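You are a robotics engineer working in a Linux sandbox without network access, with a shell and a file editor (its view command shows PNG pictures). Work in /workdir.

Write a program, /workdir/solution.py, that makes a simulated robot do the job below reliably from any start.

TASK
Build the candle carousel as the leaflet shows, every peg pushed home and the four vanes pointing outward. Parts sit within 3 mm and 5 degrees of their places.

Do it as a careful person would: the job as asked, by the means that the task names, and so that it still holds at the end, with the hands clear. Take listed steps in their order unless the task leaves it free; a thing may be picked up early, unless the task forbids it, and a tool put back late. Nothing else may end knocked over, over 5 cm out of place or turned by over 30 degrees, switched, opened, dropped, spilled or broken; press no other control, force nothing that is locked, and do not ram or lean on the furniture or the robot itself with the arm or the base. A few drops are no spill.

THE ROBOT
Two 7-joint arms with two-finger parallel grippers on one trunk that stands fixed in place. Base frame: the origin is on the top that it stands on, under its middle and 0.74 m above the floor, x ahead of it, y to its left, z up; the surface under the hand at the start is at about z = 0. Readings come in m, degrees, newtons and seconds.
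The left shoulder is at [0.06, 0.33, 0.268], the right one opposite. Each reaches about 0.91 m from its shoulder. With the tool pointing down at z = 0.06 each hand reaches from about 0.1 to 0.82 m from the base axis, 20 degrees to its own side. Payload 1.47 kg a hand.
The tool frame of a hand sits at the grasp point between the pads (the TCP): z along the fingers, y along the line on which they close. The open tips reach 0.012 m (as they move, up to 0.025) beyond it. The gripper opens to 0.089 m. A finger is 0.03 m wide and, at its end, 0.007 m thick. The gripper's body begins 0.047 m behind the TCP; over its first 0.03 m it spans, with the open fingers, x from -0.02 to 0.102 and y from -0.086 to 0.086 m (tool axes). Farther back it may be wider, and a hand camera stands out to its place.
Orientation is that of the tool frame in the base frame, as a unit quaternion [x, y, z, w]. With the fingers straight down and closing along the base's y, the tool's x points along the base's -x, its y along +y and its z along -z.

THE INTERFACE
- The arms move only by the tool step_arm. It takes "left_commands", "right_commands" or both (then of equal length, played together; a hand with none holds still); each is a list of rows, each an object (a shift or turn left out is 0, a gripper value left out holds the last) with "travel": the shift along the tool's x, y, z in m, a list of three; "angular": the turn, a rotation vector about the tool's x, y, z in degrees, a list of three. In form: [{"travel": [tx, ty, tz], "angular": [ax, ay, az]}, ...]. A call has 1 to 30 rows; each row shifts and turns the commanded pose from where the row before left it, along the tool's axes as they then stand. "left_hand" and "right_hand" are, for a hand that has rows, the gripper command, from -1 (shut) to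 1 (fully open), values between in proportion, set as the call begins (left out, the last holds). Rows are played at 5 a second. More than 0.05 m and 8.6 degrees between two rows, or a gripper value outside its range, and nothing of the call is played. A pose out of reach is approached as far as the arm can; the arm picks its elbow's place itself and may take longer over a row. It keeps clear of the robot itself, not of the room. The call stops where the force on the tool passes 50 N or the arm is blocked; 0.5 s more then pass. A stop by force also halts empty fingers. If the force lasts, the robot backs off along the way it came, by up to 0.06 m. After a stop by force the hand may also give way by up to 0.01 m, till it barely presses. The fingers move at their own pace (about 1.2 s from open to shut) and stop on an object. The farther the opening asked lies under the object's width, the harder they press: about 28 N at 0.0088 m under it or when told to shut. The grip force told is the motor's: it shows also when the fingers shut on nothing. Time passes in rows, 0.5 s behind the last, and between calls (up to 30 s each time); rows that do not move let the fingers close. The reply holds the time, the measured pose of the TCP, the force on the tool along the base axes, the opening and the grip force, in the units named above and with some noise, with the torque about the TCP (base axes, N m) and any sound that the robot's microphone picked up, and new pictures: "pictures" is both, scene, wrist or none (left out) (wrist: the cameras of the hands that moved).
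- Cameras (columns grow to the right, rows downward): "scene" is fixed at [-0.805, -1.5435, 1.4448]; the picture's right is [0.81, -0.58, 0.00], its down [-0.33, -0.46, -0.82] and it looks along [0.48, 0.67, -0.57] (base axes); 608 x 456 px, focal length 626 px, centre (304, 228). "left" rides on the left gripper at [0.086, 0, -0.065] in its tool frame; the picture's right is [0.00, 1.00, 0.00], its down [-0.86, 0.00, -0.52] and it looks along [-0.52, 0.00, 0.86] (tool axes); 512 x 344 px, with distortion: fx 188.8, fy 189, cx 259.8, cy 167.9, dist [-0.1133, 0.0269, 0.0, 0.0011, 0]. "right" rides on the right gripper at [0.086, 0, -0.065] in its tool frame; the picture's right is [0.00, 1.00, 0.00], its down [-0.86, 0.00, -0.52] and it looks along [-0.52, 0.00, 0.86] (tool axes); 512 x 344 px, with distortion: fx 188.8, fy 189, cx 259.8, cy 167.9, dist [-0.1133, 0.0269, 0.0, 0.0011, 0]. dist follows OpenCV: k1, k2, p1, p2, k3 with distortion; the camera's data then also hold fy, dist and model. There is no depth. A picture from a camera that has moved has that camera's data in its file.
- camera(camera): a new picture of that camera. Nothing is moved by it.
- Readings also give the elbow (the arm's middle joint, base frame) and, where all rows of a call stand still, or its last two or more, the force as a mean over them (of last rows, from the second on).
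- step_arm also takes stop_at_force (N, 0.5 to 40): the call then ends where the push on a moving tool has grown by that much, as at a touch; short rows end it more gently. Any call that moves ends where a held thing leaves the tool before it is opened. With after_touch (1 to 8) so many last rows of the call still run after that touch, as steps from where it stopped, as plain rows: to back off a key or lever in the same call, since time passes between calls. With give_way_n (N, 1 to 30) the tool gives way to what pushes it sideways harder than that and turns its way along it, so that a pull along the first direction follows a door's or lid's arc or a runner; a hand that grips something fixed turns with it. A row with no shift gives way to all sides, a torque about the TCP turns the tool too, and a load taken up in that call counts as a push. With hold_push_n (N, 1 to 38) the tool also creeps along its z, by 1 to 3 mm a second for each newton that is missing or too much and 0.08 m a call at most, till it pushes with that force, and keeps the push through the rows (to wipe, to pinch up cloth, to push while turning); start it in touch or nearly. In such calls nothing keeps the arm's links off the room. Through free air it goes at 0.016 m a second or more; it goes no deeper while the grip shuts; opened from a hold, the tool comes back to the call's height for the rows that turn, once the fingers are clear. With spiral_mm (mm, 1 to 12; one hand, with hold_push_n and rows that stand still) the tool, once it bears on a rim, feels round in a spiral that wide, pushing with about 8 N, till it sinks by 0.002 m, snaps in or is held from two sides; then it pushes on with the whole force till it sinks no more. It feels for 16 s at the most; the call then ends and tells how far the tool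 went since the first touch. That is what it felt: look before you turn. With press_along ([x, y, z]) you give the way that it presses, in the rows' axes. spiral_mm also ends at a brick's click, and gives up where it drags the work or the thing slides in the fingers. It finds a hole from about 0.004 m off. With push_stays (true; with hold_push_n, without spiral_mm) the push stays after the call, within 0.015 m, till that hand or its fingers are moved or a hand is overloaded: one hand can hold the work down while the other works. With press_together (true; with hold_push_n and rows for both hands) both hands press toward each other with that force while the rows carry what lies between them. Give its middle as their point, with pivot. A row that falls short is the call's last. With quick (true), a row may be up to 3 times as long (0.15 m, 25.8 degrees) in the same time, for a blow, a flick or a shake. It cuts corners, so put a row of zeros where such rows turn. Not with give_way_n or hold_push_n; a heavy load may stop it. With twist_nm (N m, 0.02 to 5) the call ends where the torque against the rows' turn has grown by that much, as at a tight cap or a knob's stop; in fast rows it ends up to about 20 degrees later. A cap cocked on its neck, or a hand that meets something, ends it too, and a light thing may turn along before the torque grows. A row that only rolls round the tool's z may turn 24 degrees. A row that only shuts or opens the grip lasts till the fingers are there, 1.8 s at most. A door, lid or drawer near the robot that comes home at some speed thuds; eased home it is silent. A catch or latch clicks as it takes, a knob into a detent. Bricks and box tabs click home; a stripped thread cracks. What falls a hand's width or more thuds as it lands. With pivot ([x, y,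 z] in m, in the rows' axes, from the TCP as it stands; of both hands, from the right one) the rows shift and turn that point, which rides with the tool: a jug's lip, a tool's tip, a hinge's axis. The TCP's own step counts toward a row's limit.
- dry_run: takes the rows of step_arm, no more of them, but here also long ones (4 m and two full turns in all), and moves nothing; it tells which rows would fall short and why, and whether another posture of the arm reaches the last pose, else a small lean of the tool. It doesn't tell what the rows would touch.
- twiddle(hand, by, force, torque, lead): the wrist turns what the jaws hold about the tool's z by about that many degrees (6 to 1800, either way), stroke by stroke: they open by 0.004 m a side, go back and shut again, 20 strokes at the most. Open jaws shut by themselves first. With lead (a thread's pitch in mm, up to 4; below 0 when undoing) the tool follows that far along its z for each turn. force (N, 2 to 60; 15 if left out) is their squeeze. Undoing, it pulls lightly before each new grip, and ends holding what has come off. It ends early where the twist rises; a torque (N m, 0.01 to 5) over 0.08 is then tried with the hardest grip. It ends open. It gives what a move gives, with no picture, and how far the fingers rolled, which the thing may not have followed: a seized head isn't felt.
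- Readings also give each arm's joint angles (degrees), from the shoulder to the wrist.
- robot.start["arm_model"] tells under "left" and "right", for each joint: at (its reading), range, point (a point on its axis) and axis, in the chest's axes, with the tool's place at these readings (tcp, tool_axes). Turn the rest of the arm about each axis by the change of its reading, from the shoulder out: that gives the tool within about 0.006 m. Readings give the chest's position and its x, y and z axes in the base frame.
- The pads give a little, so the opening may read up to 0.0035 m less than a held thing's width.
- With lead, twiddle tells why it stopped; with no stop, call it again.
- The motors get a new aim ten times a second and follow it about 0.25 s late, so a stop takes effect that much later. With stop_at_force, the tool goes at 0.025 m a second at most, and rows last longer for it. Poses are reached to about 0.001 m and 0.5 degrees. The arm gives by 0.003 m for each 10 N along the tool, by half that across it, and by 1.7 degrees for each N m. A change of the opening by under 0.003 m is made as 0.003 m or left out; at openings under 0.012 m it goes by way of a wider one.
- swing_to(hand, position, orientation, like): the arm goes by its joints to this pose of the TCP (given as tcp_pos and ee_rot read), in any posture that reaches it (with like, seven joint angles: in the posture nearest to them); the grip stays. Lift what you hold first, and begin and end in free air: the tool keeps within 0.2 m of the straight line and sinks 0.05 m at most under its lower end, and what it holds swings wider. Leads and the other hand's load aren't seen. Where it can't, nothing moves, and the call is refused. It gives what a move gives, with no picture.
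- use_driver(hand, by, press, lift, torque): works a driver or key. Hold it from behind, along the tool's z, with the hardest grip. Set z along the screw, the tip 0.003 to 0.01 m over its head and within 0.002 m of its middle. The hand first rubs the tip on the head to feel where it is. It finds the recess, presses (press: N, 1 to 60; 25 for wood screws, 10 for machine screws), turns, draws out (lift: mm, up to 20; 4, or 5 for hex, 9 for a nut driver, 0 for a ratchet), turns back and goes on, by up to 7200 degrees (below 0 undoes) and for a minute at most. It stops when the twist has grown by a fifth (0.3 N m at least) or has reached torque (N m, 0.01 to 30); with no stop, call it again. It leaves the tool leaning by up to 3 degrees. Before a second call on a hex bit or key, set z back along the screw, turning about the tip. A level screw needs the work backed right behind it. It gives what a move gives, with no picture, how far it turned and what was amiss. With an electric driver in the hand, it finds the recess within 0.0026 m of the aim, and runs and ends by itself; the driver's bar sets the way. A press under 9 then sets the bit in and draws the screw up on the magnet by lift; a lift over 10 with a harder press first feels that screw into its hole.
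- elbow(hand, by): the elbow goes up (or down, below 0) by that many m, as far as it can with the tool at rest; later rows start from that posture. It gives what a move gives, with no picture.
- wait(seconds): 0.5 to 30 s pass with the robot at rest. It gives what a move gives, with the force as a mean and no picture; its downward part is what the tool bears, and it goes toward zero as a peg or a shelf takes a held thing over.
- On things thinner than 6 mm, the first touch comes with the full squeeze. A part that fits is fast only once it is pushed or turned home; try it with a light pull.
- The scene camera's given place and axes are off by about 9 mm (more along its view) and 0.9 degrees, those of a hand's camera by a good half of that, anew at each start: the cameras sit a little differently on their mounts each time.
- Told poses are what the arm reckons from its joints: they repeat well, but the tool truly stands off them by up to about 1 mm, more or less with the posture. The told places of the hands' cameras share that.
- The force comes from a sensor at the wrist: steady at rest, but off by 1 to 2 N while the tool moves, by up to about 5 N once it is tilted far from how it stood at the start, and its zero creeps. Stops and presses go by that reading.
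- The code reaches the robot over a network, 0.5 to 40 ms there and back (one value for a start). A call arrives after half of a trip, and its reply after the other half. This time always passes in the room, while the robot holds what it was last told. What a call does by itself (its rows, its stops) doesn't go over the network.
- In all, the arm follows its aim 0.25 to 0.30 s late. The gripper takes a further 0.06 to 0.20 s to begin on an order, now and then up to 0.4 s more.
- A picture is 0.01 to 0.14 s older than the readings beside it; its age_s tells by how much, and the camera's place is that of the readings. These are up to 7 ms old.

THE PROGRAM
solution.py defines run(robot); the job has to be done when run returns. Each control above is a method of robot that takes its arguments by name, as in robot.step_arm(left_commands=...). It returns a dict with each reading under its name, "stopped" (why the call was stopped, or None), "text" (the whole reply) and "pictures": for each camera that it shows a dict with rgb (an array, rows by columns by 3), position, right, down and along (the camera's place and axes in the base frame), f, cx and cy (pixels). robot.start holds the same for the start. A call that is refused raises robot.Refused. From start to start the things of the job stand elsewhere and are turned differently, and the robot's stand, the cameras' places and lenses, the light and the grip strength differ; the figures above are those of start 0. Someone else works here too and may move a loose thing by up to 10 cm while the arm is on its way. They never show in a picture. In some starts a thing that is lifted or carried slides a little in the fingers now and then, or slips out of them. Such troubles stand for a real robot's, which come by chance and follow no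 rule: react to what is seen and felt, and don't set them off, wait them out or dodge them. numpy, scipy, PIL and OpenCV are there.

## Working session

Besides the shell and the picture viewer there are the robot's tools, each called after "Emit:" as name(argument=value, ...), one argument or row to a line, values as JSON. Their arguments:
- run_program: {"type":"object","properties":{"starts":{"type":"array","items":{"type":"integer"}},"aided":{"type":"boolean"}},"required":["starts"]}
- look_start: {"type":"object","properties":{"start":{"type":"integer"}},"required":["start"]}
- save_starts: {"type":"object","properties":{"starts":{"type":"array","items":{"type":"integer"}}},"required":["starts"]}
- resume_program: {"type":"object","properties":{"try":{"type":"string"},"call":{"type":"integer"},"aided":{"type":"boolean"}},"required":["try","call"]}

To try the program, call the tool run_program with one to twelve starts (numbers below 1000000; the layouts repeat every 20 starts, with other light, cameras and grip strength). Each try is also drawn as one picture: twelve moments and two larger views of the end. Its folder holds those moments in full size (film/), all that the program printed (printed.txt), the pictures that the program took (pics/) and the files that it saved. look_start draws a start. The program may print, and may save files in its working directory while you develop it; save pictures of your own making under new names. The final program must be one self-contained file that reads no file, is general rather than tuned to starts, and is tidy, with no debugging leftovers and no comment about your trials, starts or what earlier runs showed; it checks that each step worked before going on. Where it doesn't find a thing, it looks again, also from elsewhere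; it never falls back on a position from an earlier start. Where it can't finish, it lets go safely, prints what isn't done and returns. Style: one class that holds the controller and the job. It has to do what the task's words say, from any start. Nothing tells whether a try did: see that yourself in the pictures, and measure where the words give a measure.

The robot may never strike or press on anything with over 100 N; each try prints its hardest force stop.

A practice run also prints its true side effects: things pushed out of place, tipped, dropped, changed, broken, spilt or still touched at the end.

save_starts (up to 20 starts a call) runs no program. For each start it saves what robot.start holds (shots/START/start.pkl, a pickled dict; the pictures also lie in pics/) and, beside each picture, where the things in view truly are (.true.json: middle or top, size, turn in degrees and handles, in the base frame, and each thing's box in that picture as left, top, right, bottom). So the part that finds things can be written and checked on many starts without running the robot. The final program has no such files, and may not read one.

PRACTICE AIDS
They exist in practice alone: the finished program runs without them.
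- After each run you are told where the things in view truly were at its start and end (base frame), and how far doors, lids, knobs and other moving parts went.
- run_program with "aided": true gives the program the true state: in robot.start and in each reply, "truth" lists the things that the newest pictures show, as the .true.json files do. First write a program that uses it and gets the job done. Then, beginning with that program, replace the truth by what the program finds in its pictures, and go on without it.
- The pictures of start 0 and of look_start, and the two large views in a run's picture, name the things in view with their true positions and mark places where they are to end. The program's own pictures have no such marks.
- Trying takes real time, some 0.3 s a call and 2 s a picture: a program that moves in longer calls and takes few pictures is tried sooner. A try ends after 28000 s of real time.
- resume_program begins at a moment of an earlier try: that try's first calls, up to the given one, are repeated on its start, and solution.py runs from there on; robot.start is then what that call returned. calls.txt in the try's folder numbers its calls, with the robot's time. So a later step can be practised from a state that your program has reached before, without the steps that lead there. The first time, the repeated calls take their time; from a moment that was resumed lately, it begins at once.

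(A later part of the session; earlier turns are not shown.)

```bash
cd /workdir; cat src/e_find.py; cat src/f_plan.py
```

```text
# ------------------------------------------------------------------ searching

def gather(views, known, stuffs, low, high, cell):
    """For a grid of places, how well the views agree that each stuff is there (from -1 to 1).

    A view has no say where a known thing hides the place or shows the same stuff behind it.
    """
    grid = np.stack(np.meshgrid(*[np.arange(a, b, cell, np.float32) for a, b in zip(low, high)], indexing="ij"), -1)
    sights = []
    for view in views:
        rays = pixel_rays(view.lens, view.image.shape[:2])[::2, ::2]
        hit = cast(staged(view, known), rays.reshape(-1, 3))
        depth = ndimage.minimum_filter(hit.depth.reshape(rays.shape[:2]), 3)
        alike = [ndimage.maximum_filter(hit.stuff.reshape(rays.shape[:2]) == stuff, 3) for stuff in stuffs]
        sights.append((view, np.float32(inverse(camera_pose(view))), depth, alike))

    def poll(places):
        votes, voters = np.zeros((2, len(stuffs), len(places)), np.float32)
        for view, pose, depth, alike in sights:
            points = places @ pose[:3, :3].T + pose[:3, 3]
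            pixels = project(view, points)
            seen = np.flatnonzero(within(view, pixels))
            column, row = (pixels[seen] / 2 + 0.5).astype(int).T
            distance = np.linalg.norm(points[seen], axis=1)
            say = (distance < depth[row, column] + 4) * np.minimum(250 / distance, 1.5)
            for k, stuff in enumerate(stuffs):
                vote = 2 * colour_at(view, stuff, pixels[seen]) - 1
                weight = say * ~(alike[k][row, column] & (vote > -0.6))
                votes[k, seen] += weight * vote
                voters[k, seen] += weight
        return votes / (voters + 0.7)

    return np.stack([poll(slab.reshape(-1, 3)) for slab in grid], 1).reshape(-1, *grid.shape[:3])


def probes(kind, rest):
    """Points on a resting part and just outside it, with their stuffs and signed weights."""
    shape = kind.model
    eyes = carry(inverse(rest), [carry(turn("z", 60 * k), (shape.radius + 150, 0, 400)) for k in range(6)])
    points, normals, stuffs = skin(shape, eyes, int(40 + shape.radius))
    outer = points + 5 * normals
    clear = clearance(shape, np.eye(4), outer) > 4
    return (carry(rest, np.vstack([points - normals, outer[clear]])), np.r_[stuffs, stuffs[clear]],
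            np.float32([1 / len(points)] * len(points) + [-0.5 / clear.sum()] * clear.sum()))


def guesses(views, known, kind, centre, span):
    """Rough poses of a kind of part near a place, in a list for each promising spot, the best first."""
    cell, margin = kind.cell, kind.model.radius + 3 * kind.cell
    stuffs = sorted(set(kind.model.stuff) - {STEEL})
    low = np.r_[np.asarray(centre[:2]) - span - margin, 0]
    high = np.r_[np.asarray(centre[:2]) + span + margin, kind.ceiling]
    evidence = np.pad(gather(views, known, stuffs, low, high, cell), ((0, 0), (0, 0), (0, 0), (0, 1)))
    promise = ndimage.uniform_filter(evidence[stuffs.index(kind.stuff)].max(2).clip(0) ** 2, int(0.4 * margin / cell))
    border = int(margin / cell)
    seeds = 2 * np.argwhere(promise[border:-border:2, border:-border:2] > 0.04) + border
    seeds = seeds[np.argsort(-promise[tuple(seeds.T)])[:600]]
    if not len(seeds):
        return []
    strides = np.array(evidence.strides) // evidence.itemsize
    yaws, levels = np.arange(0, 360, kind.yaw_step), np.array(kind.levels)
    scores = np.zeros((len(kind.rests), len(yaws), len(seeds), len(levels)))
    for rest, table in zip(kind.rests, scores):
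        points, stuff, weight = probes(kind, rest)
        layer = np.searchsorted(stuffs, stuff).clip(0, len(stuffs) - 1) * strides[0]
        up = np.rint((points[:, 2] + levels[:, None]) / cell).astype(int).clip(0, evidence.shape[3] - 1)
        for k, yaw in enumerate(yaws):
            across = np.rint(carry(turn("z", yaw), points)[:, :2] / cell).astype(int) @ strides[1:3]
            table[k] = evidence.ravel()[(seeds @ strides[1:3])[:, None, None] + (layer + across + up)] @ weight
    spots, least = [], max(0.55 * scores.max(), 0.05)
    while scores.max() > least and len(spots) < 5:
        near = np.flatnonzero(np.linalg.norm(seeds - seeds[scores.max((0, 1, 3)).argmax()], axis=1) * cell < 0.5 * margin)
        local, poses = scores[:, :, near], []
        while local.max() > least and len(poses) < 60:
            rest, yaw, seed, level = np.unravel_index(local.argmax(), local.shape)
            poses.append(shift(*(low[:2] + cell * seeds[near[seed]]), levels[level]) @ turn("z", yaws[yaw]) @ kind.rests[rest])
            local[rest, np.abs(wrap(yaws - yaws[yaw])) < 100] = 0
        scores[:, :, near] = 0
        spots.append(poses)
    return spots


def weigh(views, known, thing):
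    """Notes how well a thing's colours match, and gives the pixels that it explains, less those it contradicts."""
    gain = right = total = 0
    for view in views:
        pixels = project(view, carry(in_camera(view, thing), thing.model.points))
        pixels = pixels[within(view, pixels)].astype(int)
        if len(pixels):
            (left, top), (last, bottom) = pixels.min(0), pixels.max(0)
            step = 1 + int(np.sqrt((last - left) * (bottom - top)) / 110)
            window = np.s_[top:bottom + 2:step, left:last + 2:step]
            rays = pixel_rays(view.lens, view.image.shape[:2])[window]
            size, rays = rays.shape[:2], rays.reshape(-1, 3)
            own = cast([(thing.model, in_camera(view, thing))], rays)
            covered = np.flatnonzero(own.owner == 0)
            behind = cast(staged(view, known), rays[covered])
            shows = own.depth[covered] < behind.depth
            stuff = own.stuff[covered][shows]
            match = view.looks[(slice(None), *window)].reshape(HAND + 1, -1)[stuff, covered[shows]] / 255
            gain += ((2 * match - 1) * (behind.stuff[shows] != stuff)).sum() * step ** 2
            inner = ndimage.binary_erosion((own.owner == 0).reshape(size)).ravel()[covered[shows]] + 0.15
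            right, total = right + match @ inner, total + inner.sum()
    thing.colour = right / max(total, 15)
    return gain


def best_views(views, known, thing, count):
    """The views that show most of a thing."""
    shown = [visible_edges(view, [thing] + known, 0).weight.sum() for view in views]
    return [views[k] for k in np.argsort(shown)[::-1][:count] if shown[k] > 5]


def try_pose(views, known, kind, pose, reaches=(6, 4, 2.5, 1.5), spread=None, pivot=None):
    thing = make_thing(kind, pose)
    fit(views, known + [thing], [free(thing, kind.spread if spread is None else spread, pivot)], reaches)
    thing.merit = (2 * thing.score - 1) * thing.shown + weigh(views, known, thing) / 4
    return thing


def convincing(thing):
    return bool(thing) and thing.score > 0.42 and thing.colour > 0.55 and thing.shown > (5 if thing.held else 12)


def likeliest(things):
    return max(things, key=lambda thing: thing.merit)


def among_twins(views, known, thing):
    """The best of a fitted thing and the poses in which it would look much the same."""
    return likeliest([try_pose(views, known, thing.kind, thing.pose @ twin, (4, 2.5, 1.5))
                      for twin in [np.eye(4)] + thing.kind.twins])


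def search(views, known, kind, centre, span):
    """Matches for one more part of a kind near a place, the best first."""
    finds = []
    for poses in guesses(views, known, kind, centre, span):
        some = best_views(views, known, make_thing(kind, poses[0]), 4)
        poses.sort(key=lambda pose: -weigh(some, known, make_thing(kind, pose)))
        finds.append(likeliest(try_pose(some, known, kind, pose) for pose in poses[:6]))
    for find in sorted(finds, key=lambda find: -find.score * find.colour):
        yield among_twins(best_views(views, known, find, 4), known, find)


# ------------------------------------------------------------------ planning

BACK = 60.0
GRAZE = -0.7
WRIST_LENGTH = 270.0
HANDOVER_COST = 20.0


def bearings(hand, poses):
    """For tool poses: their tilt vectors, the yaw at which the wrist is centred, and the wrist's turn from there."""
    along = poses[:, :3, 2]
    tilts = unit(np.cross(-Z, along)) * np.degrees(np.arccos(np.clip(-along[:, 2:], -1, 1)))
    level = Rotation.from_rotvec(-tilts, degrees=True).apply(poses[:, :3, 0])
    centre = heading((poses[:, :3, 3] - WRIST_LENGTH * along - hand.shoulder).T) + 180 - 9 * hand.side
    return tilts, centre, wrap(heading(-level.T) - centre)


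def strain(hand, poses):
    """How awkward tool poses are for an arm: tilted, at the end of the wrist's turn, too near or too far."""
    tilts, _, twist = bearings(hand, poses)
    reach = np.linalg.norm((poses[:, :3, 3] - WRIST_LENGTH * poses[:, :3, 2] - hand.shoulder)[:, :2], axis=1)
    return (np.linalg.norm(tilts, axis=1) / 20) ** 2 + (np.abs(twist) / 150) ** 2 + (np.maximum(np.abs(twist) - 135, 0) / 8) ** 2 \
        + (np.maximum(210 - reach, 0) / 18) ** 2 + (np.maximum(reach - 420, 0) / 70) ** 2


def line(start, goal, pitch, angle):
    """Poses along the straight way to a goal, at most a pitch and an angle apart."""
    count = int(max(apart(start, goal) / (pitch, angle))) + 1
    twist = to_twist(inverse(start) @ goal)
    return [start @ from_twist(twist * (k + 1) / count) for k in range(count)]


def sweep(hand, start, goal, pitch, angle):
    """Like line, from the hand's present attitude, but turning the way round that the wrist can."""
    tilts, centre, twist = bearings(hand, np.array([start, goal]))
    if min(abs(twist[0]), abs(hand.roll)) > 125 and twist[0] * hand.roll * hand.side < 0:
        twist[0] -= 360 * np.sign(twist[0])
    a, b = np.c_[[start[:3, 3], goal[:3, 3]], tilts, centre + twist]
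    count = int(max(np.linalg.norm((b - a)[:3]) / pitch, (np.linalg.norm((b - a)[3:6]) + abs(b[6] - a[6])) / angle)) + 1
    return [from_twist(way[:6]) @ turn("z", way[6]) @ DOWN for way in np.linspace(a, b, count + 1)[1:]]


def backed(pose, distance=BACK):
    return pose @ shift(z=-distance)


def withdrawal(pose):
    return [backed(pose, distance) for distance in (0, 12, 26, 42, BACK)]


def bulk(opening, load=None):
    """Test points on a hand and on what it holds."""
    return np.vstack(hand_points(round(opening)) + ((carry(load.pose, load.model.points[::4]),) if load else ()))


def room(obstacles, poses, points):
    """Least distance between obstacles and points that ride through poses."""
    spots = np.vstack([carry(pose, points) for pose in poses])
    low, high = spots.min(0) - 30, spots.max(0) + 30
    least = 30.0
    for shape, pose in obstacles:
        middle = carry(pose, shape.middle)
        if np.linalg.norm(middle - middle.clip(low, high)) < shape.radius:
            least = min(least, clearance(shape, pose, spots).min())
    return least


def crowding(obstacles, poses, opening, least=0.8):
    """Cost of the hand's nearness to obstacles at poses, or None where the fingers have less than the least room."""
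    tips, body = hand_points(opening)
    gap = room(obstacles, poses, tips)
    space = room(obstacles, poses, body) if gap > least else 0
    return 12 * np.exp(-gap / 2.2) + 12 * np.exp((4 - space) / 6) if space > 2 else None


def grasp_cost(obstacles, shape, pose, option):
    """Cost of closing on a part at option.pose, or None where there is no room; sets option.opening."""
    width, costs = option.grasp.width + abs(option.grasp.skew) // 6, {}
    if room([(shape, pose)], [option.pose], hand_points(width + 3)[0]) < 0.5 \
            or crowding(obstacles, [option.pose], width, GRAZE) is None:
        return None
    way = withdrawal(option.pose)
    for extra, cost in ((18, 0), (12, 2), (8, 5)):
        opening = max(width + extra, 13)
        if cost < min(costs.values(), default=np.inf) and crowding([(shape, pose)], way, opening) is not None:
            crowded = crowding(obstacles, way, opening, GRAZE)
            costs.update({} if crowded is None else {opening: cost + crowded})
    option.opening = min(costs, key=costs.get, default=None)
    return costs.get(option.opening)


def grasp_options(thing, grasps, floor=-np.inf):
    """All tool poses for grasps of a thing, but those that take the hand under a floor level."""
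    pose = thing.pose
    if thing.kind.folds == ROUND:
        pose = pose @ turn("z", heading(pose[2, :3] if 20 < lean(pose) < 160 else pose[0, :3]))
    for grasp in grasps:
        poses = pose @ thing.kind.symmetries @ grasp.pose
        lowest = (poses[:, 2, :3] @ hand_corners(grasp.width + 8).T).min(1) + poses[:, 2, 3]
        yield grasp, poses[lowest > floor]


def least_prospect(grasp):
    """The least that it can cost to go on from a grasp to a seat."""
    return (HANDOVER_COST + 6) * grasp.handovers or (lean(grasp.hold @ DOWN) / 20) ** 2


def cheapest(options, *tests, patience=4000):
    """An option of about the least cost.  Each test adds to the cost or rules it out, and is run only when needed."""
    heap = [(option.cost, k, 0) for k, option in enumerate(options)]
    heapq.heapify(heap)
    while heap and patience > 0:
        _, k, passed = heapq.heappop(heap)
        if passed == len(tests):
            return options[k]
        extra = tests[passed](options[k])
        if extra is None:
            patience -= 5 ** passed
        else:
            options[k].cost += extra
            heapq.heappush(heap, (options[k].cost - 1.5 * (passed + 1), k, passed + 1))
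    return None
```

```bash
cd /workdir; sed -n 1,400p src/g_job.py
```

```text
# ------------------------------------------------------------------ the job

Setback = RuntimeError
MOST_SETBACKS = 25
MOST_TRUINGS = 3
# Camera places (x, y to the hand's own side) and yaws from which the whole board is seen.
SURVEY = [(230, 170, 0), (300, 0, 90), (330, 200, 180), (330, 230, 270)]
SECOND_SURVEY = [(200, 60, 45), (300, 150, 135), (380, 100, 215), (230, 260, 290)]


class CarouselBuilder:
    """Controls the two arms and builds the carousel."""

    def __init__(self, robot):
        self.robot = robot
        self.hands = [Record(name=name, side=side, shoulder=np.array([60, 330 * side, 268]), mount=MOUNT,
                             told_mount=MOUNT, offset=np.eye(4), load=None, grasp=None, tries=0, calibrated=False)
                      for name, side in (("left", 1), ("right", -1))]
        self.things, self.mishaps, self.prospects = [], [], {}
        self.surveys = self.setbacks = self.truings = 0
        self.random = np.random.default_rng(0)
        self.note(robot.start)

    # -------------------------------------------------------------- moving

    def note(self, reply):
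        for hand in self.hands:
            if hand.name + "_tcp_pos" in reply:
                hand.told = shift(*1000 * np.array(reply[hand.name + "_tcp_pos"]))
                hand.told[:3, :3] = Rotation.from_quat(reply[hand.name + "_ee_rot"]).as_matrix()
                hand.pose = hand.told @ hand.offset
                hand.force = np.array(reply.get(hand.name + "_mean force", reply[hand.name + "_ft_force"]), float)
                hand.opening = 1000 * reply[hand.name + "_gripper_width"]
                hand.roll = reply[hand.name + "_joint angles"][6]

    def other(self, hand):
        return self.hands[hand is self.hands[0]]

    @staticmethod
    def rows(hand, poses):
        told = [hand.told] + [pose @ inverse(hand.offset) for pose in poses]
        twists = [to_twist(inverse(a) @ b) for a, b in zip(told, told[1:])]
        return [{"travel": (twist[:3] / 1000).tolist(), "angular": twist[3:].tolist()} for twist in twists]

    def play(self, hand, poses, rest=1, **options):
        """Takes the tool through poses and lets it rest for some rows."""
        rows = self.rows(hand, poses) + [{"travel": [0, 0, 0]}] * rest
        for first in range(0, len(rows), 30):
            reply = self.robot.step_arm(**{hand.name + "_commands": rows[first:first + 30]}, **options)
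            self.note(reply)
            if "left the tool" in (reply["stopped"] or ""):
                hand.load = None
            if reply["stopped"] or "leant on" in reply["text"]:
                self.mishaps.append((hand, hand.pose))
                raise Setback(f"the {hand.name} arm: {reply['stopped'] or 'it brushed against something'}")
        if hand.load and hand.opening < hand.grasp.width / 2 - 1:
            raise Setback(f"the {hand.load.kind.name} has left the fingers")
        return reply

    def follow(self, hand, poses, **options):
        self.play(hand, poses, **options)
        if (apart(hand.pose, poses[-1]) > (8, 4)).any():
            raise Setback(f"the {hand.name} hand fell short of its aim")

    def glide(self, hand, goal, pitch=20, **options):
        self.follow(hand, line(hand.pose, goal, pitch, 6), **options)

    def settle(self, hand, goal, tip=np.zeros(3)):
        """Brings the tool to a pose as exactly as the arm can, above all a point that rides with it.

        The arm moves by whole millimetres, so a point close under the tool is aimed more finely by tilting.
        """
        if (apart(hand.pose, goal) > (2, 0.6)).any():
            self.glide(hand, goal, 10, rest=2)
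        for _ in range(7):
            miss, lever = carry(goal, tip) - carry(hand.pose, tip), hand.pose[:3, :3] @ tip
            if max(np.hypot(*miss[:2]), abs(miss[2])) > 0.7:
                step = shift(*0.7 * miss) @ hand.pose
            elif np.hypot(*miss[:2]) > 0.22 and -70 < lever[2] < -20:
                tilt = np.degrees(np.cross(Z, miss) / lever[2])
                step = hand.pose @ turn(tilt @ hand.pose[:3, :3], 0.7)
            else:
                break
            self.play(hand, [step], rest=2)

    def press(self, hand, goal, pitch):
        """Moves toward a pose till something resists."""
        with contextlib.suppress(Setback):
            self.glide(hand, goal, pitch, stop_at_force=4)

    def grip(self, hand, opening):
        self.play(hand, [], **{hand.name + "_hand": float(np.clip(2 * opening / WIDE_OPEN - 1, -1, 1))})

    def other_hand_things(self, hand):
        """The other hand and its load, as things that stand in the room."""
        other = self.other(hand)
        solids = hand_solids(other.opening, BODY) + ([(other.load.model, other.load.pose)] if other.load else [])
        return [Record(model=shape, pose=other.pose @ pose, held=False) for shape, pose in solids]

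    def obstacles(self, hand=None, but=None):
        """What a hand has to keep clear of; without a hand, what stands on the table."""
        things = self.things + (self.other_hand_things(hand) if hand else [])
        return [(STAND, np.eye(4))] + [(BEYOND, board.pose) for board in self.all("board")] + \
               [(thing.model, thing.pose) for thing in things if thing is not but]

    def route(self, hand, goal, obstacles, opening, load=None):
        """Legs up, across and down to a goal, at the lowest height that clears everything; or None."""
        points = bulk(opening, load)
        for height in np.arange(max(hand.pose[2, 3], goal[2, 3], 0 if load else 250), 480, 25):
            start, end = (shift(z=height - pose[2, 3]) @ pose for pose in (hand.pose, goal))
            if room(obstacles, [start] + sweep(hand, start, end, 20, 10), points) > 18:
                return (start, end, goal) if room(obstacles, line(end, goal, 15, 10), points) > 0.8 else None
        return None

    def can_follow(self, hand, poses, alone=False):
        """Whether the arm can go through poses; alone, if the other arm made way."""
        text = self.robot.dry_run(**{hand.name + "_commands": self.rows(hand, poses)})["text"]
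        return "every row is in reach" in text or alone and "the other arm" in text

    def reaches(self, hand, corners, *more, alone=False):
        """Whether the arm can follow a route and go on through more poses."""
        return corners is not None and self.can_follow(
            hand, [corners[0], *sweep(hand, *corners[:2], 200, 35), corners[2], *more], alone)

    def come_out(self, hand):
        """Takes a low hand to where it can rise straight up, which it cannot close to its own shoulder."""
        steps = itertools.product((0, 40, 80), (0, 40, -40, 80, -80), (0, 40, 80))
        for step in sorted(steps, key=np.linalg.norm):
            out = shift(*step) @ hand.pose
            top = shift(z=max(300 - out[2, 3], 0)) @ out
            way = line(hand.pose, out, 10, 10) + line(out, top, 15, 10)
            if (not any(step) or room(self.obstacles(hand), way, bulk(hand.opening, hand.load)) > 4) \
                    and self.can_follow(hand, [out, top]):
                return any(step) and self.glide(hand, out, 12)
        return None

    def travel(self, hand, goal):
        corners = self.route(hand, goal, self.obstacles(hand), hand.opening, hand.load)
        if corners is None:
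            raise Setback(f"the {hand.name} hand has no free way")
        start, end, goal = corners
        if apart(hand.pose, start)[0] > 3:
            self.glide(hand, start, 30)
        self.follow(hand, sweep(hand, hand.pose, end, 36 if hand.load else 46, 8))
        if apart(hand.pose, goal)[0] > 1:
            self.glide(hand, goal, 30)

    def park(self, hand):
        """Takes a hand out of the other's way; one with a load stays over the table."""
        x, y = (300, 340) if hand.load else (230, 440)
        goal = shift(x, y * hand.side, 390) @ turn("z", 130 * hand.side) @ DOWN
        if apart(hand.pose, goal)[0] > 20:
            self.travel(hand, goal)

    # -------------------------------------------------------------- looking

    def look(self, hand):
        """A picture from a hand's camera.  Its told place also tells the tool's pose better than the joints do."""
        picture = self.play(hand, [], pictures="wrist")["pictures"][hand.name]
        camera = shift(*1000 * np.array(picture["position"]))
        camera[:3, :3] = np.array([picture["right"], picture["down"], picture["along"]]).T
        hand.pose = rigid(camera) @ inverse(hand.told_mount)
        hand.offset = inverse(hand.told) @ hand.pose
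        lens = (picture["f"], picture["fy"], picture["cx"], picture["cy"], *picture["dist"])
        return make_view(picture["rgb"], lens, hand.pose, hand, hand.opening)

    def look_open(self, hand):
        """A picture with the fingers out of the way, where there is room for that."""
        if crowding(self.obstacles(hand), [hand.pose], WIDE_OPEN, 6) is not None:
            self.grip(hand, WIDE_OPEN)
        return self.look(hand)

    def all(self, name):
        return [thing for thing in self.things if thing.kind.name == name]

    def look_round(self, hand):
        """Pictures of the board from four sides.

        What the camera's told place is off the told TCP on all sides alike is a shift of the camera's mount.
        """
        self.park(self.other(hand))
        views, offsets = [], []
        for x, y, yaw in (SURVEY, SECOND_SURVEY)[self.surveys % 2]:
            camera = shift(x, y * hand.side, 355) @ turn("z", yaw * hand.side) @ turn("y", 15) @ DOWN
            self.travel(hand, camera @ shift(*-MOUNT[:3, 3]))
            views.append(self.look_open(hand) if hand.opening < 80 else self.look(hand))
            offsets.append(hand.offset[:3, 3])
        bias = np.mean(offsets, 0)
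        if not hand.calibrated and np.linalg.norm(bias) > 1.5:
            hand.mount = hand.told_mount = shift(*bias) @ hand.told_mount
            hand.pose, hand.offset = hand.pose @ shift(*-bias), hand.offset @ shift(*-bias)
            for view in views:
                view.tool = view.tool @ shift(*-bias)
        return views

    def survey(self):
        """Looks over the whole board with the free hands and brings every thing's pose up to date."""
        views = [view for hand in self.hands if not hand.load for view in self.look_round(hand)]
        self.surveys += 1
        self.find_board_and_base(views)
        self.find_parts(views)

    def find_board_and_base(self, views):
        """Finds the two large things and calibrates the cameras on them."""
        parts = [thing for thing in self.things if thing.kind.name in ORDER]
        mounts = [free_mount(hand) for hand in self.hands if not hand.calibrated]
        kind = KINDS["board"]
        for pose in [board.pose for board in self.all("board")] + sum(guesses(views, [], kind, (320, 0), 130), [])[:3]:
            board = make_thing(kind, pose)
            for slot in mounts:
                slot.holder.mount = slot.prior
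            fit(views, [board] + parts, [free(board, kind.spread)] + mounts, (14, 10, 7, 5, 3, 2) if mounts else (7, 4, 2))
            if board.score > 0.5:
                break
        else:
            raise Setback("the board is not in sight")
        former, kind = self.all("base"), KINDS["base"]
        base = former and try_pose(views, [board] + parts, kind, former[0].pose)
        if not convincing(base):
            base = next(search(views, [board], kind, board.pose[:3, 3], np.array([200, 350])), None)
        if not convincing(base):
            raise Setback("the base is not in sight")
        if former:
            base.pose = min((base.pose @ half for half in turns("z", 0, 180)), key=lambda pose: apart(pose, former[0].pose)[1])
        for part in parts:
            if part.home:
                part.pose = base.pose @ inverse(former[0].pose) @ part.pose
        self.things = [board, base] + parts
        fit(views, self.things, [free(board, board.kind.spread), free(base, kind.spread)] + mounts
            + [free_view(view) for view in views], (3, 2, 1.5))
        base.surveyed = base.pose
        for hand in self.hands:
            hand.calibrated = True

    def find_parts(self, views):
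        """Keeps the parts that are where they were, and looks for the rest: in racks and seats, then everywhere."""
        board, doubtful = self.things[0], []
        for thing in self.things[2:]:
            others = [other for other in self.things if other is not thing]
            some = best_views(views, others, thing, 4)
            again = try_pose(some, others, thing.kind, thing.pose, (4, 2.5, 1.5), thing.kind.near)
            if thing.kind.name == "hub" and not self.mounted("vane"):
                again = among_twins(some, others, again)
            if convincing(again):
                thing.pose = again.pose
            else:
                self.things = others
                if again.shown < 25 or again.score > 0.3 and again.colour > 0.55:
                    doubtful.append(thing)
        for kind in (KINDS[name] for name in ORDER):
            if kind.name == "vane":
                self.find_rotor(views)
            for rack in kind.racks:
                self.look_into(views, kind, board.pose @ rack, (board.pose @ rack)[:3, 3], (3, 2, 1.5))
            for seat in self.free_seats(kind):
                self.look_into(views, kind, seat.pose, seat.foot, (8, 5, 3, 2, 1.5))
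            self.things += [thing for thing in doubtful if thing.kind is kind and self.is_new(thing)][:self.missing(kind)]
            for thing in self.all(kind.name):
                thing.home = self.is_seated(thing)
        for kind in (KINDS[name] for name in ("hub", "yoke", "spindle", "vane", "pillar", "candle")):
            while self.missing(kind) and any(map(self.admit, search(
                    views, self.things, kind, board.pose[:3, 3] - (80, 0, 0), np.array([240, 420])))):
                self.things[-1].home = self.is_seated(self.things[-1])

    def look_into(self, views, kind, pose, foot, reaches):
        """Looks for a missing part in a rack or seat."""
        if self.missing(kind):
            some = best_views(views, self.things, make_thing(kind, pose), 4)
            self.admit(try_pose(some, self.things, kind, pose, reaches, np.maximum(kind.play, (1, 1, 0.7, 3, 3, 3)), foot))

    def find_rotor(self, views):
        """Makes the mounted hub's turn agree with its vanes, and looks all round it if it seems to have none."""
        kind = KINDS["vane"]
        for hub in self.mounted("hub"):
            if all(apart(vane.pose, hub.pose)[0] > 45 for vane in self.all("vane")) and self.missing(kind):
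                poses = [hub.pose @ spin @ kind.seats[0] for spin in turns("z", *range(0, 360, 6))]
                pose = max(poses, key=lambda pose: weigh(views, self.things, make_thing(kind, pose)))
                self.look_into(views, kind, pose, pose[:3, 3], (8, 5, 3, 2, 1.5))
            blades = [complex(*carry(inverse(hub.pose) @ vane.pose, vane.model.middle)[:2])
                      for vane in self.all("vane") if apart(vane.pose, hub.pose)[0] < 45]
            hub.pose = hub.pose @ turn("z", np.angle(sum(blade ** 4 for blade in blades), True) / 4)

    def missing(self, kind):
        held = [hand for hand in self.hands if hand.load and hand.load.kind is kind]
        return max(kind.count - len(self.all(kind.name)) - len(held), 0)

    def is_new(self, thing):
        middle = carry(thing.pose, thing.model.middle)
        return all(np.linalg.norm(carry(twin.pose, twin.model.middle) - middle) > 10 for twin in self.all(thing.kind.name))

    def admit(self, thing):
        """Adds a find to the things if the pictures bear it out, it is not known yet and it rests on something."""
        if convincing(thing) and self.is_new(thing) and room(self.obstacles(), [thing.pose], thing.model.points) < 3:
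            self.things.append(thing)
            return True
        return False

    def sight_load(self, hand, view):
        """Measures how a part sits in the fingers: as it was gripped, unless it is seen to have slid down or swung."""
        load, site = hand.load, carry(hand.gripped, hand.site)
        downward = turn("y", heading(-hand.pose[2, 2::-2]))

        def attempt(pose, slide=0, swing=0, spread=(0.8, 0.5, 6, 1, 6, 1), reaches=(7, 4, 2.5, 1.5)):
            moved = shift(*site + slide * downward[:3, 2]) @ turn("y", swing) @ shift(*-site) @ pose
            trial = make_thing(load.kind, moved, True)
            fit([view], self.things + [trial], [free(trial, spread, site, hand.gripped, axes=downward)], reaches)
            weigh([view], self.things, trial)
            return trial

        def worth(trial):
            return trial.score * min(trial.colour, 0.75)

        steady = attempt(hand.gripped, spread=(0.5, 0.3, 0.7, 0.4, 0.5, 0.5), reaches=(3, 2, 1.5))
        best = attempt(hand.gripped)
        if not convincing(best):
            best = max((attempt(hand.gripped, slide, swing) for slide in (0, 15) for swing in (-45, -22, 0, 22, 45)), key=worth)
        for _ in range(4):
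            rival = max((attempt(best.pose, *move) for move in ((-6, 0), (7, 0), (0, -10), (0, 10))), key=worth)
            if worth(rival) < worth(best) + 0.025:
                break
            best = rival
        if convincing(steady) and worth(steady) > worth(best) - 0.06:
            load.pose = steady.pose
        elif convincing(best):
            load.pose = hand.gripped = best.pose
        else:
            raise Setback(f"the {load.kind.name} is not seen in the fingers")

    def sight_carousel(self, view, extra=()):
        """Measures where the base, the spindle and the rotor stand for one picture."""
        base, scene, mounted = self.things[1], self.things + list(extra), self.mounted()
        tower = [(thing, inverse(base.pose) @ thing.pose) for thing in mounted if thing.kind.name != "candle"]
        fit([view], scene, [free(base, (4, 4, 1, 0.3, 0.3, 2), prior=base.surveyed, riders=self.mounted("candle"))],
            (6, 4, 2.5, 1.5))
        if base.shown > 60 and base.score < 0.4:
            raise Setback("the base is not where it was")
        for thing, place in tower:
            thing.pose = base.pose @ place
        for spindle in self.mounted("spindle"):
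            self.sight_seated(view, scene, spindle)
        for hub in self.mounted("hub"):
            seat = self.nearest_seat(hub.kind, hub.pose)
            fit([view], scene, [free(hub, hub.kind.play, prior=seat.pose, riders=self.mounted("vane"))], (8, 5, 3, 2, 1.5))
            if hub.shown > 60 and hub.score < 0.3:
                raise Setback("the hub is not where it was")

    def sight_seated(self, view, scene, thing):
        seat = self.nearest_seat(thing.kind, thing.pose)
        fit([view], scene, [free(thing, thing.kind.play, seat.foot, seat.pose)], (8, 5, 3, 2, 1.5))

    # -------------------------------------------------------------- seats

    def mounted(self, *names):
        return [thing for thing in self.things if thing.home and thing.kind.name in (names or ORDER)]

    def seats(self, kind):
        """A kind's seats: on the base, or on the mounted hub for vanes."""
        parents = self.mounted("hub") if kind.name == "vane" else self.all("base")
        return [Record(pose=parent.pose @ seat, foot=carry(parent.pose, seat[:3, 3])) for parent in parents for seat in kind.seats]

    def free_seats(self, kind):
        taken = [self.nearest_seat(kind, thing.pose) for thing in self.all(kind.name) if thing.home]
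        return [seat for seat in self.seats(kind) if all(np.linalg.norm(seat.foot - other.foot) > 1 for other in taken)]

    def nearest_seat(self, kind, pose):
        options = [Record(pose=seat.pose @ symmetry, foot=seat.foot) for seat in self.seats(kind) for symmetry in kind.symmetries]
        return min(options, key=lambda seat: np.linalg.norm((seat.pose - pose) * (30, 30, 30, 1)), default=None)

    def is_seated(self, thing, proud=2.5):
        """Whether a part is in a seat, standing proud by no more than so much."""
        seat = self.nearest_seat(thing.kind, thing.pose)
        if seat is None:
            return False
        error = to_twist(shift(*-seat.foot) @ thing.pose @ inverse(seat.pose) @ shift(*seat.foot))
        sway = 3 + 0.04 * thing.kind.seats[0][2, 3]
        return np.hypot(*error[:2]) < sway and -2.5 < error[2] < proud and lean(inverse(seat.pose) @ thing.pose) < 8

    def undone(self):
        """The steps that are still open, in the leaflet's order."""
        return [name for name in ORDER if sum(thing.home for thing in self.all(name)) < KINDS[name].count]

    # -------------------------------------------------------------- planning

    def whim(self, count=None):
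        """A little chance in the costs after setbacks, so that a new try differs from the last."""
        return self.random.random(count) * min(self.setbacks, 5)

    def toil(self, hand, poses):
        """The cost of tool poses: their strain, their likeness to those that went wrong before, and some chance."""
        misses = [np.linalg.norm((poses - pose) * (150, 150, 150, 0.5), axis=(1, 2))
                  for other, pose in self.mishaps if other is hand]
        return strain(hand, poses) + sum(40 * np.exp(-miss / 50) for miss in misses) + self.whim(len(poses))

    def plan_seating(self, hand, load, grasp, but=None):
        """The best tool pose for setting a held part into a free seat, or None."""
        kind, obstacles, options = load.kind, self.obstacles(but=but), []
        if grasp.handovers:
            return None
```

```bash
cd /workdir; sed -n 401,800p src/g_job.py
```

```text
        seats = self.free_seats(kind)
        waiting = [thing.pose[:2, 3] for thing in self.all("vane") if not thing.home and thing is not but]
        hindrances = [sum(100 * np.exp(-np.linalg.norm(carry(seat.pose, kind.model.middle)[:2] - place) / 60)
                          for place in waiting) for seat in seats]
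        for seat, hindrance in zip(seats, hindrances):
            poses = seat.pose @ kind.symmetries @ inverse(load.pose)
            if kind.name == "vane":
                costs = self.toil(hand, poses) + hindrance - min(hindrances)
            else:
                outward = (seat.foot - self.things[1].pose[:3, 3]) * (1, 1, 0)
                costs = self.toil(hand, poses) - 3 * poses[:, :3, 0] @ outward / max(np.linalg.norm(outward), 20)
            options += [Record(pose=pose, cost=cost) for pose, cost in zip(poses, costs) if pose[2, 2] < -0.15]

        def has_room(option):
            hover = shift(z=kind.entry + kind.hover) @ option.pose
            way = withdrawal(option.pose) + line(option.pose, hover, 15, 10) + [hover @ shift(y=kind.aside)]
            return crowding(obstacles, way, grasp.width + 8, -1.5)

        def in_reach(option):
            hover = shift(z=kind.entry + kind.hover) @ option.pose
            corners = self.route(hand, hover @ shift(y=kind.aside), obstacles, grasp.width, load)
            return 0 if self.reaches(hand, corners, hover, option.pose, backed(option.pose), alone=True) else None

        return cheapest(options, has_room, in_reach, patience=250)

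    def plan_taking_over(self, giver, load, grasp, *tests, but=None):
        """The other hand's best grasp on a held part, with its pose in the giver's frame; or None."""
        solids = hand_solids(grasp.width + 8, BODY)
        grasps = [other for other in load.kind.grasps if other.handovers == max(grasp.handovers - 1, 0) and not other.skew]
        options = [Record(hand=self.other(giver), grasp=other, pose=pose, cost=HANDOVER_COST + other.cost
                          + least_prospect(other) + (max(lean(pose) - 90, 0) / 30) ** 2 + self.whim())
                   for other, poses in grasp_options(load, grasps) for pose in poses if lean(pose) > 60]
        return cheapest(options, lambda option: grasp_cost(solids, load.model, load.pose, option),
                        lambda option: self.prospect(option, load.kind, but), *tests, patience=3000 if tests else 100)

    def prospect(self, option, kind, but):
        """How much more than its least prospect it costs to go on from a grasp to a seat; None if there is no way."""
        hand, grasp = option.hand, option.grasp
        if (hand.name, id(grasp)) not in self.prospects:
            load = make_thing(kind, inverse(grasp.hold), True)
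            plan = self.plan_taking_over(hand, load, grasp, but=but) if grasp.handovers else \
                self.plan_seating(hand, load, grasp, but)
            self.prospects[hand.name, id(grasp)] = plan and max(plan.cost + 3 - least_prospect(grasp), 0)
        return self.prospects[hand.name, id(grasp)]

    def plan_pick(self, kind):
        """The best hand and grasp for the next step.  Parts near the carousel go first, before it hems them in."""
        loose = [thing for thing in self.all(kind.name) if not thing.home]
        loose.sort(key=lambda thing: apart(thing.pose, self.things[1].pose)[0] + 10 * self.whim())
        return next(filter(None, map(self.plan_grasp, loose)), None)

    def plan_grasp(self, thing):
        """The best hand and grasp for a loose part, or None."""
        kind, options, obstacles = thing.kind, [], self.obstacles(but=thing)
        self.prospects = {}
        floor = carry(thing.pose, thing.model.points)[:, 2].min()
        for grasp, poses in grasp_options(thing, kind.grasps, floor):
            poses = poses[poses[:, 2, 2] < -0.35]
            for hand in self.hands if len(poses) else ():
                options += [Record(hand=hand, thing=thing, grasp=grasp, pose=pose,
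                                   cost=grasp.cost + least_prospect(grasp) + cost)
                            for pose, cost in zip(poses, self.toil(hand, poses))]

        def in_reach(option):
            corners = self.route(option.hand, backed(option.pose), self.obstacles(option.hand), option.opening)
            return 0 if self.reaches(option.hand, corners, option.pose, shift(z=BACK) @ option.pose) else None

        return cheapest(options, lambda option: grasp_cost(obstacles, kind.model, thing.pose, option),
                        lambda option: self.prospect(option, kind, thing), in_reach, patience=6000)

    def plan_meeting(self, giver, taking):
        """The giver's pose at which both arms can hand a part over."""
        taker, options = self.other(giver), []
        across = unit(taking.pose[:3, 2] - Z) * giver.side
        frame = np.eye(4)
        frame[:3, 1] = across
        frame[:3, 2] = -unit(np.cross(across, np.cross(taking.pose[:3, 2] + Z + 0.01 * X, across)))
        frame[:3, 0] = np.cross(frame[:3, 1], frame[:3, 2])
        for x, height, yaw, spin in itertools.product((330, 400), (330, 390), (-25, 0, 25), range(-180, 180, 20)):
            pose = shift(x, 0, height) @ turn("z", yaw) @ turn("y", spin) @ inverse(frame)
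            cost = self.toil(giver, pose[None]) + self.toil(taker, (pose @ taking.pose)[None])
            options.append(Record(pose=pose, cost=cost[0]))
        obstacles = self.obstacles()

        def has_room(option):
            poses = withdrawal(option.pose) + withdrawal(option.pose @ taking.pose)
            load = carry(giver.load.pose, giver.load.model.points[::4])
            return crowding(obstacles, poses, WIDE_OPEN, 20) if room(obstacles, [option.pose], load) > 20 else None

        def in_reach(option):
            meet = option.pose @ taking.pose
            corners = self.route(giver, option.pose, obstacles, giver.opening, giver.load)
            return 0 if self.reaches(giver, corners, backed(option.pose)) and \
                self.reaches(taker, self.route(taker, backed(meet), obstacles, taking.opening), meet, alone=True) else None

        return cheapest(options, has_room, in_reach, patience=500)

    # -------------------------------------------------------------- handling

    def take(self, hand, thing, plan, others):
        """Looks at a part from close by, closes the hand on it and checks the grip."""
        name, hold = thing.kind.name, inverse(thing.pose) @ plan.pose
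        site = carry(hold @ inverse(plan.grasp.pose), plan.grasp.site)
        self.grip(hand, plan.opening)
        self.travel(hand, backed(plan.pose))
        for _ in range(3):
            view = self.look_open(hand)
            seen = try_pose([view], others, thing.kind, thing.pose, (8, 5, 3, 2, 1.5), thing.kind.near,
                            carry(thing.pose, site))
            twin = seen if thing.home else among_twins([view], others, seen)
            if convincing(twin) and twin.score > seen.score + 0.08 and apart(twin.pose, thing.pose)[1] > 12:
                thing.pose = twin.pose
                raise Setback(f"the {name} lies otherwise than it seemed")
            if not convincing(seen):
                self.things = [other for other in self.things if other is not thing]
                self.mishaps.append((hand, plan.pose))
                raise Setback(f"the {name} is not where it was")
            thing.pose, before = seen.pose, plan.pose
            plan.pose = thing.pose @ hold
            if (apart(before, plan.pose) < (5, 4)).all():
                break
            self.glide(hand, backed(plan.pose))
        self.grip(hand, plan.opening)
        self.glide(hand, backed(plan.pose, 20), stop_at_force=8)
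        self.settle(hand, backed(plan.pose, 20))
        try:
            self.glide(hand, plan.pose, 3, stop_at_force=6)
            self.settle(hand, plan.pose)
        except Setback:
            if apart(hand.pose, plan.pose)[0] > 4:
                raise
            self.play(hand, [backed(hand.pose, 1.2)])
        self.grip(hand, 0)
        if not -4 < hand.opening - plan.grasp.width < 2.5:
            found = hand.opening
            self.mishaps.append((hand, plan.pose))
            self.grip(hand, plan.opening)
            self.glide(hand, backed(hand.pose))
            raise Setback(f"the fingers closed to {found:.1f} mm on the {name}")
        slip = from_twist(to_twist(inverse(hand.pose) @ plan.pose) * (1, 0, 1, 0, 1, 0))
        hand.gripped, hand.site = slip @ inverse(plan.grasp.hold) @ plan.grasp.pose @ inverse(hold), site
        hand.load, hand.grasp, hand.tries = make_thing(thing.kind, hand.gripped, True), plan.grasp, 0

    def let_go(self, hand):
        """Opens the fingers a little and draws the hand back; gives the part as it was left."""
        thing = make_thing(hand.load.kind, hand.pose @ hand.load.pose)
        hand.load = None
        self.grip(hand, max(hand.grasp.width + 9, 13))
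        self.glide(hand, backed(hand.pose), 8)
        return thing

    def pick(self, kind):
        """Lifts a part, and puts it back if it does not sit in the fingers as meant.

        A vane that stands proud in the hub is pushed home instead, for it would take the rotor along.
        """
        for hand in self.hands:
            self.park(hand)
        plan = self.plan_pick(kind)
        if plan is None:
            raise Setback(f"no {kind.name} is in sight that a hand can take")
        hand, others = plan.hand, [thing for thing in self.things if thing is not plan.thing]
        self.take(hand, plan.thing, plan, others)
        self.things, start = others, hand.pose
        if kind.name == "vane" and self.is_seated(plan.thing, kind.entry - 1):
            target = self.nearest_seat(kind, plan.thing.pose).pose
            self.press(hand, shift(z=(target - plan.thing.pose)[2, 3] - 3) @ start, 1)
            return self.leave(hand, target)
        self.glide(hand, shift(z=20) @ start, 4)
        self.glide(hand, shift(z=BACK) @ start, 12)
        try:
            self.sight_load(hand, self.look(hand))
        except Setback:
            self.mishaps.append((hand, start))
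            if hand.load:
                self.press(hand, start, 3)
                self.let_go(hand)
            raise
        return self.come_out(hand)

    def hand_over(self, giver, taking):
        taker = self.other(giver)
        meeting = self.plan_meeting(giver, taking)
        if meeting is None:
            raise Setback(f"the hands cannot meet over the {giver.load.kind.name}")
        self.travel(giver, meeting.pose)
        self.sight_load(giver, self.look(giver))

        def in_reach(option):
            meet = giver.pose @ option.pose
            return 0 if self.reaches(taker, self.route(taker, backed(meet), self.obstacles(taker), option.opening), meet) else None

        taking = self.plan_taking_over(giver, giver.load, giver.grasp, in_reach)
        if taking is None:
            raise Setback(f"the {taker.name} hand cannot take the {giver.load.kind.name} over")
        taking.pose = giver.pose @ taking.pose
        thing = make_thing(giver.load.kind, giver.pose @ giver.load.pose)
        self.take(taker, thing, taking, self.things + self.other_hand_things(taker)[:-1])
        self.let_go(giver)
        self.park(giver)

    def feed(self, hand, goal, entry, radius, to_bottom):
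        """Lowers a held part by feel till it is well engaged; where it bears on a rim, pecks round for the hole.

        The camera errs mostly along its line of sight.  So the pecks reach farther that way,
        and the height of the first touch tells where to centre them.
        """
        lowest = carry(goal @ hand.load.pose, hand.load.model.points)
        tip = carry(inverse(goal), lowest[lowest[:, 2] < lowest[:, 2].min() + 0.7].mean(0))
        sight = goal[:3, :3] @ (hand.mount[:3, 3] - tip)
        angles = sorted(np.linspace(0, 360, round(10 * radius), endpoint=False), key=lambda angle: abs(wrap(angle, 180)))
        ring = [(angle, radius) for angle in angles] + [(0, side * (radius + 0.6 * k)) for k in (1, 2, 3) for side in (1, -1)]
        pecks = [np.zeros(3)] + [carry(turn("z", heading(sight) + angle), length * X) for angle, length in ring]

        def sink(floor):
            zero, push, side = hand.force, np.zeros(3), 0
            while True:
                height = (carry(hand.pose, tip) - carry(goal, tip))[2]
                if height < floor or push[2] > min((1.2 if height > entry - 2 else 3) + side, 6):
                    return height, push[2], side
                step = 1 if min(abs(height - entry - 1), height) < 3 else 2
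                self.play(hand, [shift(*np.clip(0.2 * push[:2], -0.6, 0.6) * (side > 1), -step) @ hand.pose], rest=2)
                push = hand.force - zero
                side = np.hypot(*push[:2])

        self.glide(hand, shift(z=entry + 5.5) @ goal, 10, rest=2)
        height, push, _ = sink(entry + 2.2)
        height, centre = height + 2 * (push > 1), None
        while pecks:
            self.settle(hand, shift(*pecks.pop(0) + height * Z) @ goal, tip)
            height, push, side = sink(-4 if to_bottom else 0)
            if height < min(entry - 3, 11):
                self.play(hand, [shift(z=max(push - 1, 0) / 3) @ hand.pose])
                return push > 2 or not to_bottom
            if centre is None and abs(height - entry) < 4 and side < 1:
                centre = (height - entry + 0.2) * sight * (1, 1, 0) / max(sight[2], 60)
                pecks = [centre + peck for peck in [np.zeros(3)] + pecks if np.linalg.norm(centre + peck) > 0.3]
            self.play(hand, [shift(z=2 + push / 3) @ hand.pose])
            height += 2
        return False

    def seat(self, hand, plan):
        """Lines a held part up with its seat by sight, lowers it in by feel and leaves it there."""
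        load, kind = hand.load, hand.load.kind
        target, lift = plan.pose @ load.pose, shift(z=kind.entry + kind.hover)
        self.travel(hand, lift @ plan.pose @ shift(y=kind.aside))
        for radius in (0.6, 1.2, 1.9):
            for _ in range(3):
                view = self.look(hand)
                self.sight_load(hand, view)
                self.sight_carousel(view, [load])
                seat = self.nearest_seat(kind, target)
                target, goal = seat.pose, seat.pose @ inverse(load.pose)
                if (apart(hand.pose, lift @ goal @ shift(y=kind.aside)) < (3, 1.5)).all():
                    break
                self.glide(hand, lift @ goal @ shift(y=kind.aside), 10)
            stages = [(goal, kind.entry, radius, True)]
            if kind.name in ("yoke", "hub"):
                tip = carry(self.all("spindle")[0].pose, (0, 0, 180))
                threaded = shift(*(tip - seat.foot)[:2], kind.entry - 8) @ goal
                stages = [(threaded, 8, radius, False), (goal, kind.entry - 10, radius, True)]
                self.glide(hand, shift(z=8 + kind.hover) @ threaded, 10)
            if all(self.feed(hand, *stage) for stage in stages):
                break
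            self.glide(hand, shift(z=(lift @ goal - hand.pose)[2, 3]) @ hand.pose, 4)
            self.glide(hand, lift @ goal @ shift(y=kind.aside), 10)
        else:
            raise Setback(f"the {kind.name} does not go into its seat")
        self.leave(hand, target)

    def leave(self, hand, target):
        """Lets go of a part in its seat and checks that it is home."""
        kind, thing = hand.load.kind, self.let_go(hand)
        self.things.append(thing)
        view = self.look_open(hand)
        self.sight_carousel(view)
        seat = self.nearest_seat(kind, target)
        fit([view], self.things, [free(thing, (1, 1, 5, 4, 4, 10), seat.foot, seat.pose)], (8, 5, 3, 2, 1.5))
        weigh([view], self.things[:-1], thing)
        thing.home = convincing(thing) and self.is_seated(thing)
        if not thing.home:
            raise Setback(f"the {kind.name} is not home")
        self.sight_seated(view, self.things, thing)

    def set_down(self, hand):
        """Puts a held part on a free spot of the felt, well away from the carousel."""
        load, (board, base), obstacles, options = hand.load, self.things[:2], self.obstacles(), []
        points = bulk(hand.grasp.width + 9, load)
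        for x, y, yaw in itertools.product(range(-120, 121, 30), range(-300, 301, 30), range(0, 360, 45)):
            pose = board.pose @ shift(x, y) @ turn("z", yaw) @ DOWN
            pose = shift(z=FELT_LEVEL + 16 - carry(pose, points)[:, 2].min()) @ pose
            cost = self.toil(hand, pose[None])[0] + (x / 80) ** 2 + (y / 250) ** 2 + 600 / apart(footprint(pose), base.pose)[0]
            options.append(Record(pose=pose, cost=cost))

        def has_room(option):
            return 0 if room(obstacles, line(shift(z=2 * BACK) @ option.pose, option.pose, 30, 1), points) > 15.5 else None

        def in_reach(option):
            corners = self.route(hand, shift(z=2 * BACK) @ option.pose, obstacles, hand.opening, load)
            return 0 if self.reaches(hand, corners, option.pose) else None

        plan = cheapest(options, has_room, in_reach)
        if plan is None:
            raise Setback(f"there is no room to put the {load.kind.name} down")
        self.travel(hand, shift(z=2 * BACK) @ plan.pose)
        self.press(hand, shift(z=-22) @ plan.pose, 2)
        self.let_go(hand)

    def deliver(self, hand):
        """Takes a held part one step nearer to its seat.  After some failures it is put down, to be taken anew."""
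        name, self.prospects = hand.load.kind.name, {}
        self.park(self.other(hand))
        hand.tries += 1
        if hand.tries <= 3 and self.undone()[0] == name:
            self.sight_load(hand, self.look(hand))
            seating = self.plan_seating(hand, hand.load, hand.grasp)
            if seating:
                return self.seat(hand, seating)
            taking = self.plan_taking_over(hand, hand.load, hand.grasp)
            if taking:
                return self.hand_over(hand, taking)
        self.set_down(hand)
        raise Setback(f"the {name} had to be put down")

    def true_rotor(self):
        """Moves the hub back if the rotor has turned or the tower leans; tells whether that was needed."""
        hub = self.all("hub")[0]
        correction = footprint(self.nearest_seat(hub.kind, hub.pose).pose) @ inverse(footprint(hub.pose))
        blades = [carry(vane.pose, vane.model.middle) for vane in self.all("vane")]
        if np.linalg.norm(carry(correction, blades) - blades, axis=1).max() < 2 or self.truings == MOST_TRUINGS:
            return False
        self.truings += 1
        for hand in self.hands:
            self.park(hand)
        hub.home = False
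        plan = self.plan_grasp(hub)
        hub.home = True
        if plan is None or plan.grasp.handovers:
            return False
        self.take(plan.hand, hub, plan, [thing for thing in self.things if thing is not hub])
        try:
            goal = correction @ plan.hand.pose
            self.follow(plan.hand, line(plan.hand.pose, goal, 1, 1))
            self.settle(plan.hand, goal)
        finally:
            self.let_go(plan.hand)
        return True

    # -------------------------------------------------------------- the whole job

    def recover(self):
        """Finds out what the hands still hold, and takes them clear: empty ones back the way they came."""
        for hand in self.hands:
            if hand.load and hand.opening < hand.grasp.width / 2 - 1:
                hand.load = None
        for hand in sorted(self.hands, key=lambda hand: bool(hand.load)):
            tips = hand_points(round(hand.opening))[0]
            if not hand.load and room(self.obstacles(hand), [hand.pose], tips) < 25:
                self.play(hand, line(hand.pose, backed(hand.pose), 10, 6))
            if hand.pose[2, 3] < 260:
                self.come_out(hand)
                self.play(hand, line(hand.pose, shift(z=260 - hand.pose[2, 3]) @ hand.pose, 12, 6))

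    def attempt(self):
        """Looks at how things stand and does what is open; tells whether there was nothing left to do."""
        self.recover()
        self.survey()
        if not self.undone():
            return not self.true_rotor()
        while self.undone():
            holder = next((hand for hand in self.hands if hand.load), None)
            if holder:
                self.deliver(holder)
            else:
                self.pick(KINDS[self.undone()[0]])
        return False

    def build(self):
        troubles, done = (Setback, self.robot.Refused, np.linalg.LinAlgError), False
        while not done and self.setbacks < MOST_SETBACKS:
            try:
                done = self.attempt()
            except troubles as why:
                print(f"Setback: {why}.")
                self.setbacks += 1
        for hand in self.hands:
            with contextlib.suppress(*troubles):
                self.recover()
                if hand.load:
                    self.set_down(hand)
                self.park(hand)
        print("Not done: " + ", ".join(self.undone()) + "." if self.undone() else "The carousel is built.")


def run(robot):
    CarouselBuilder(robot).build()
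```

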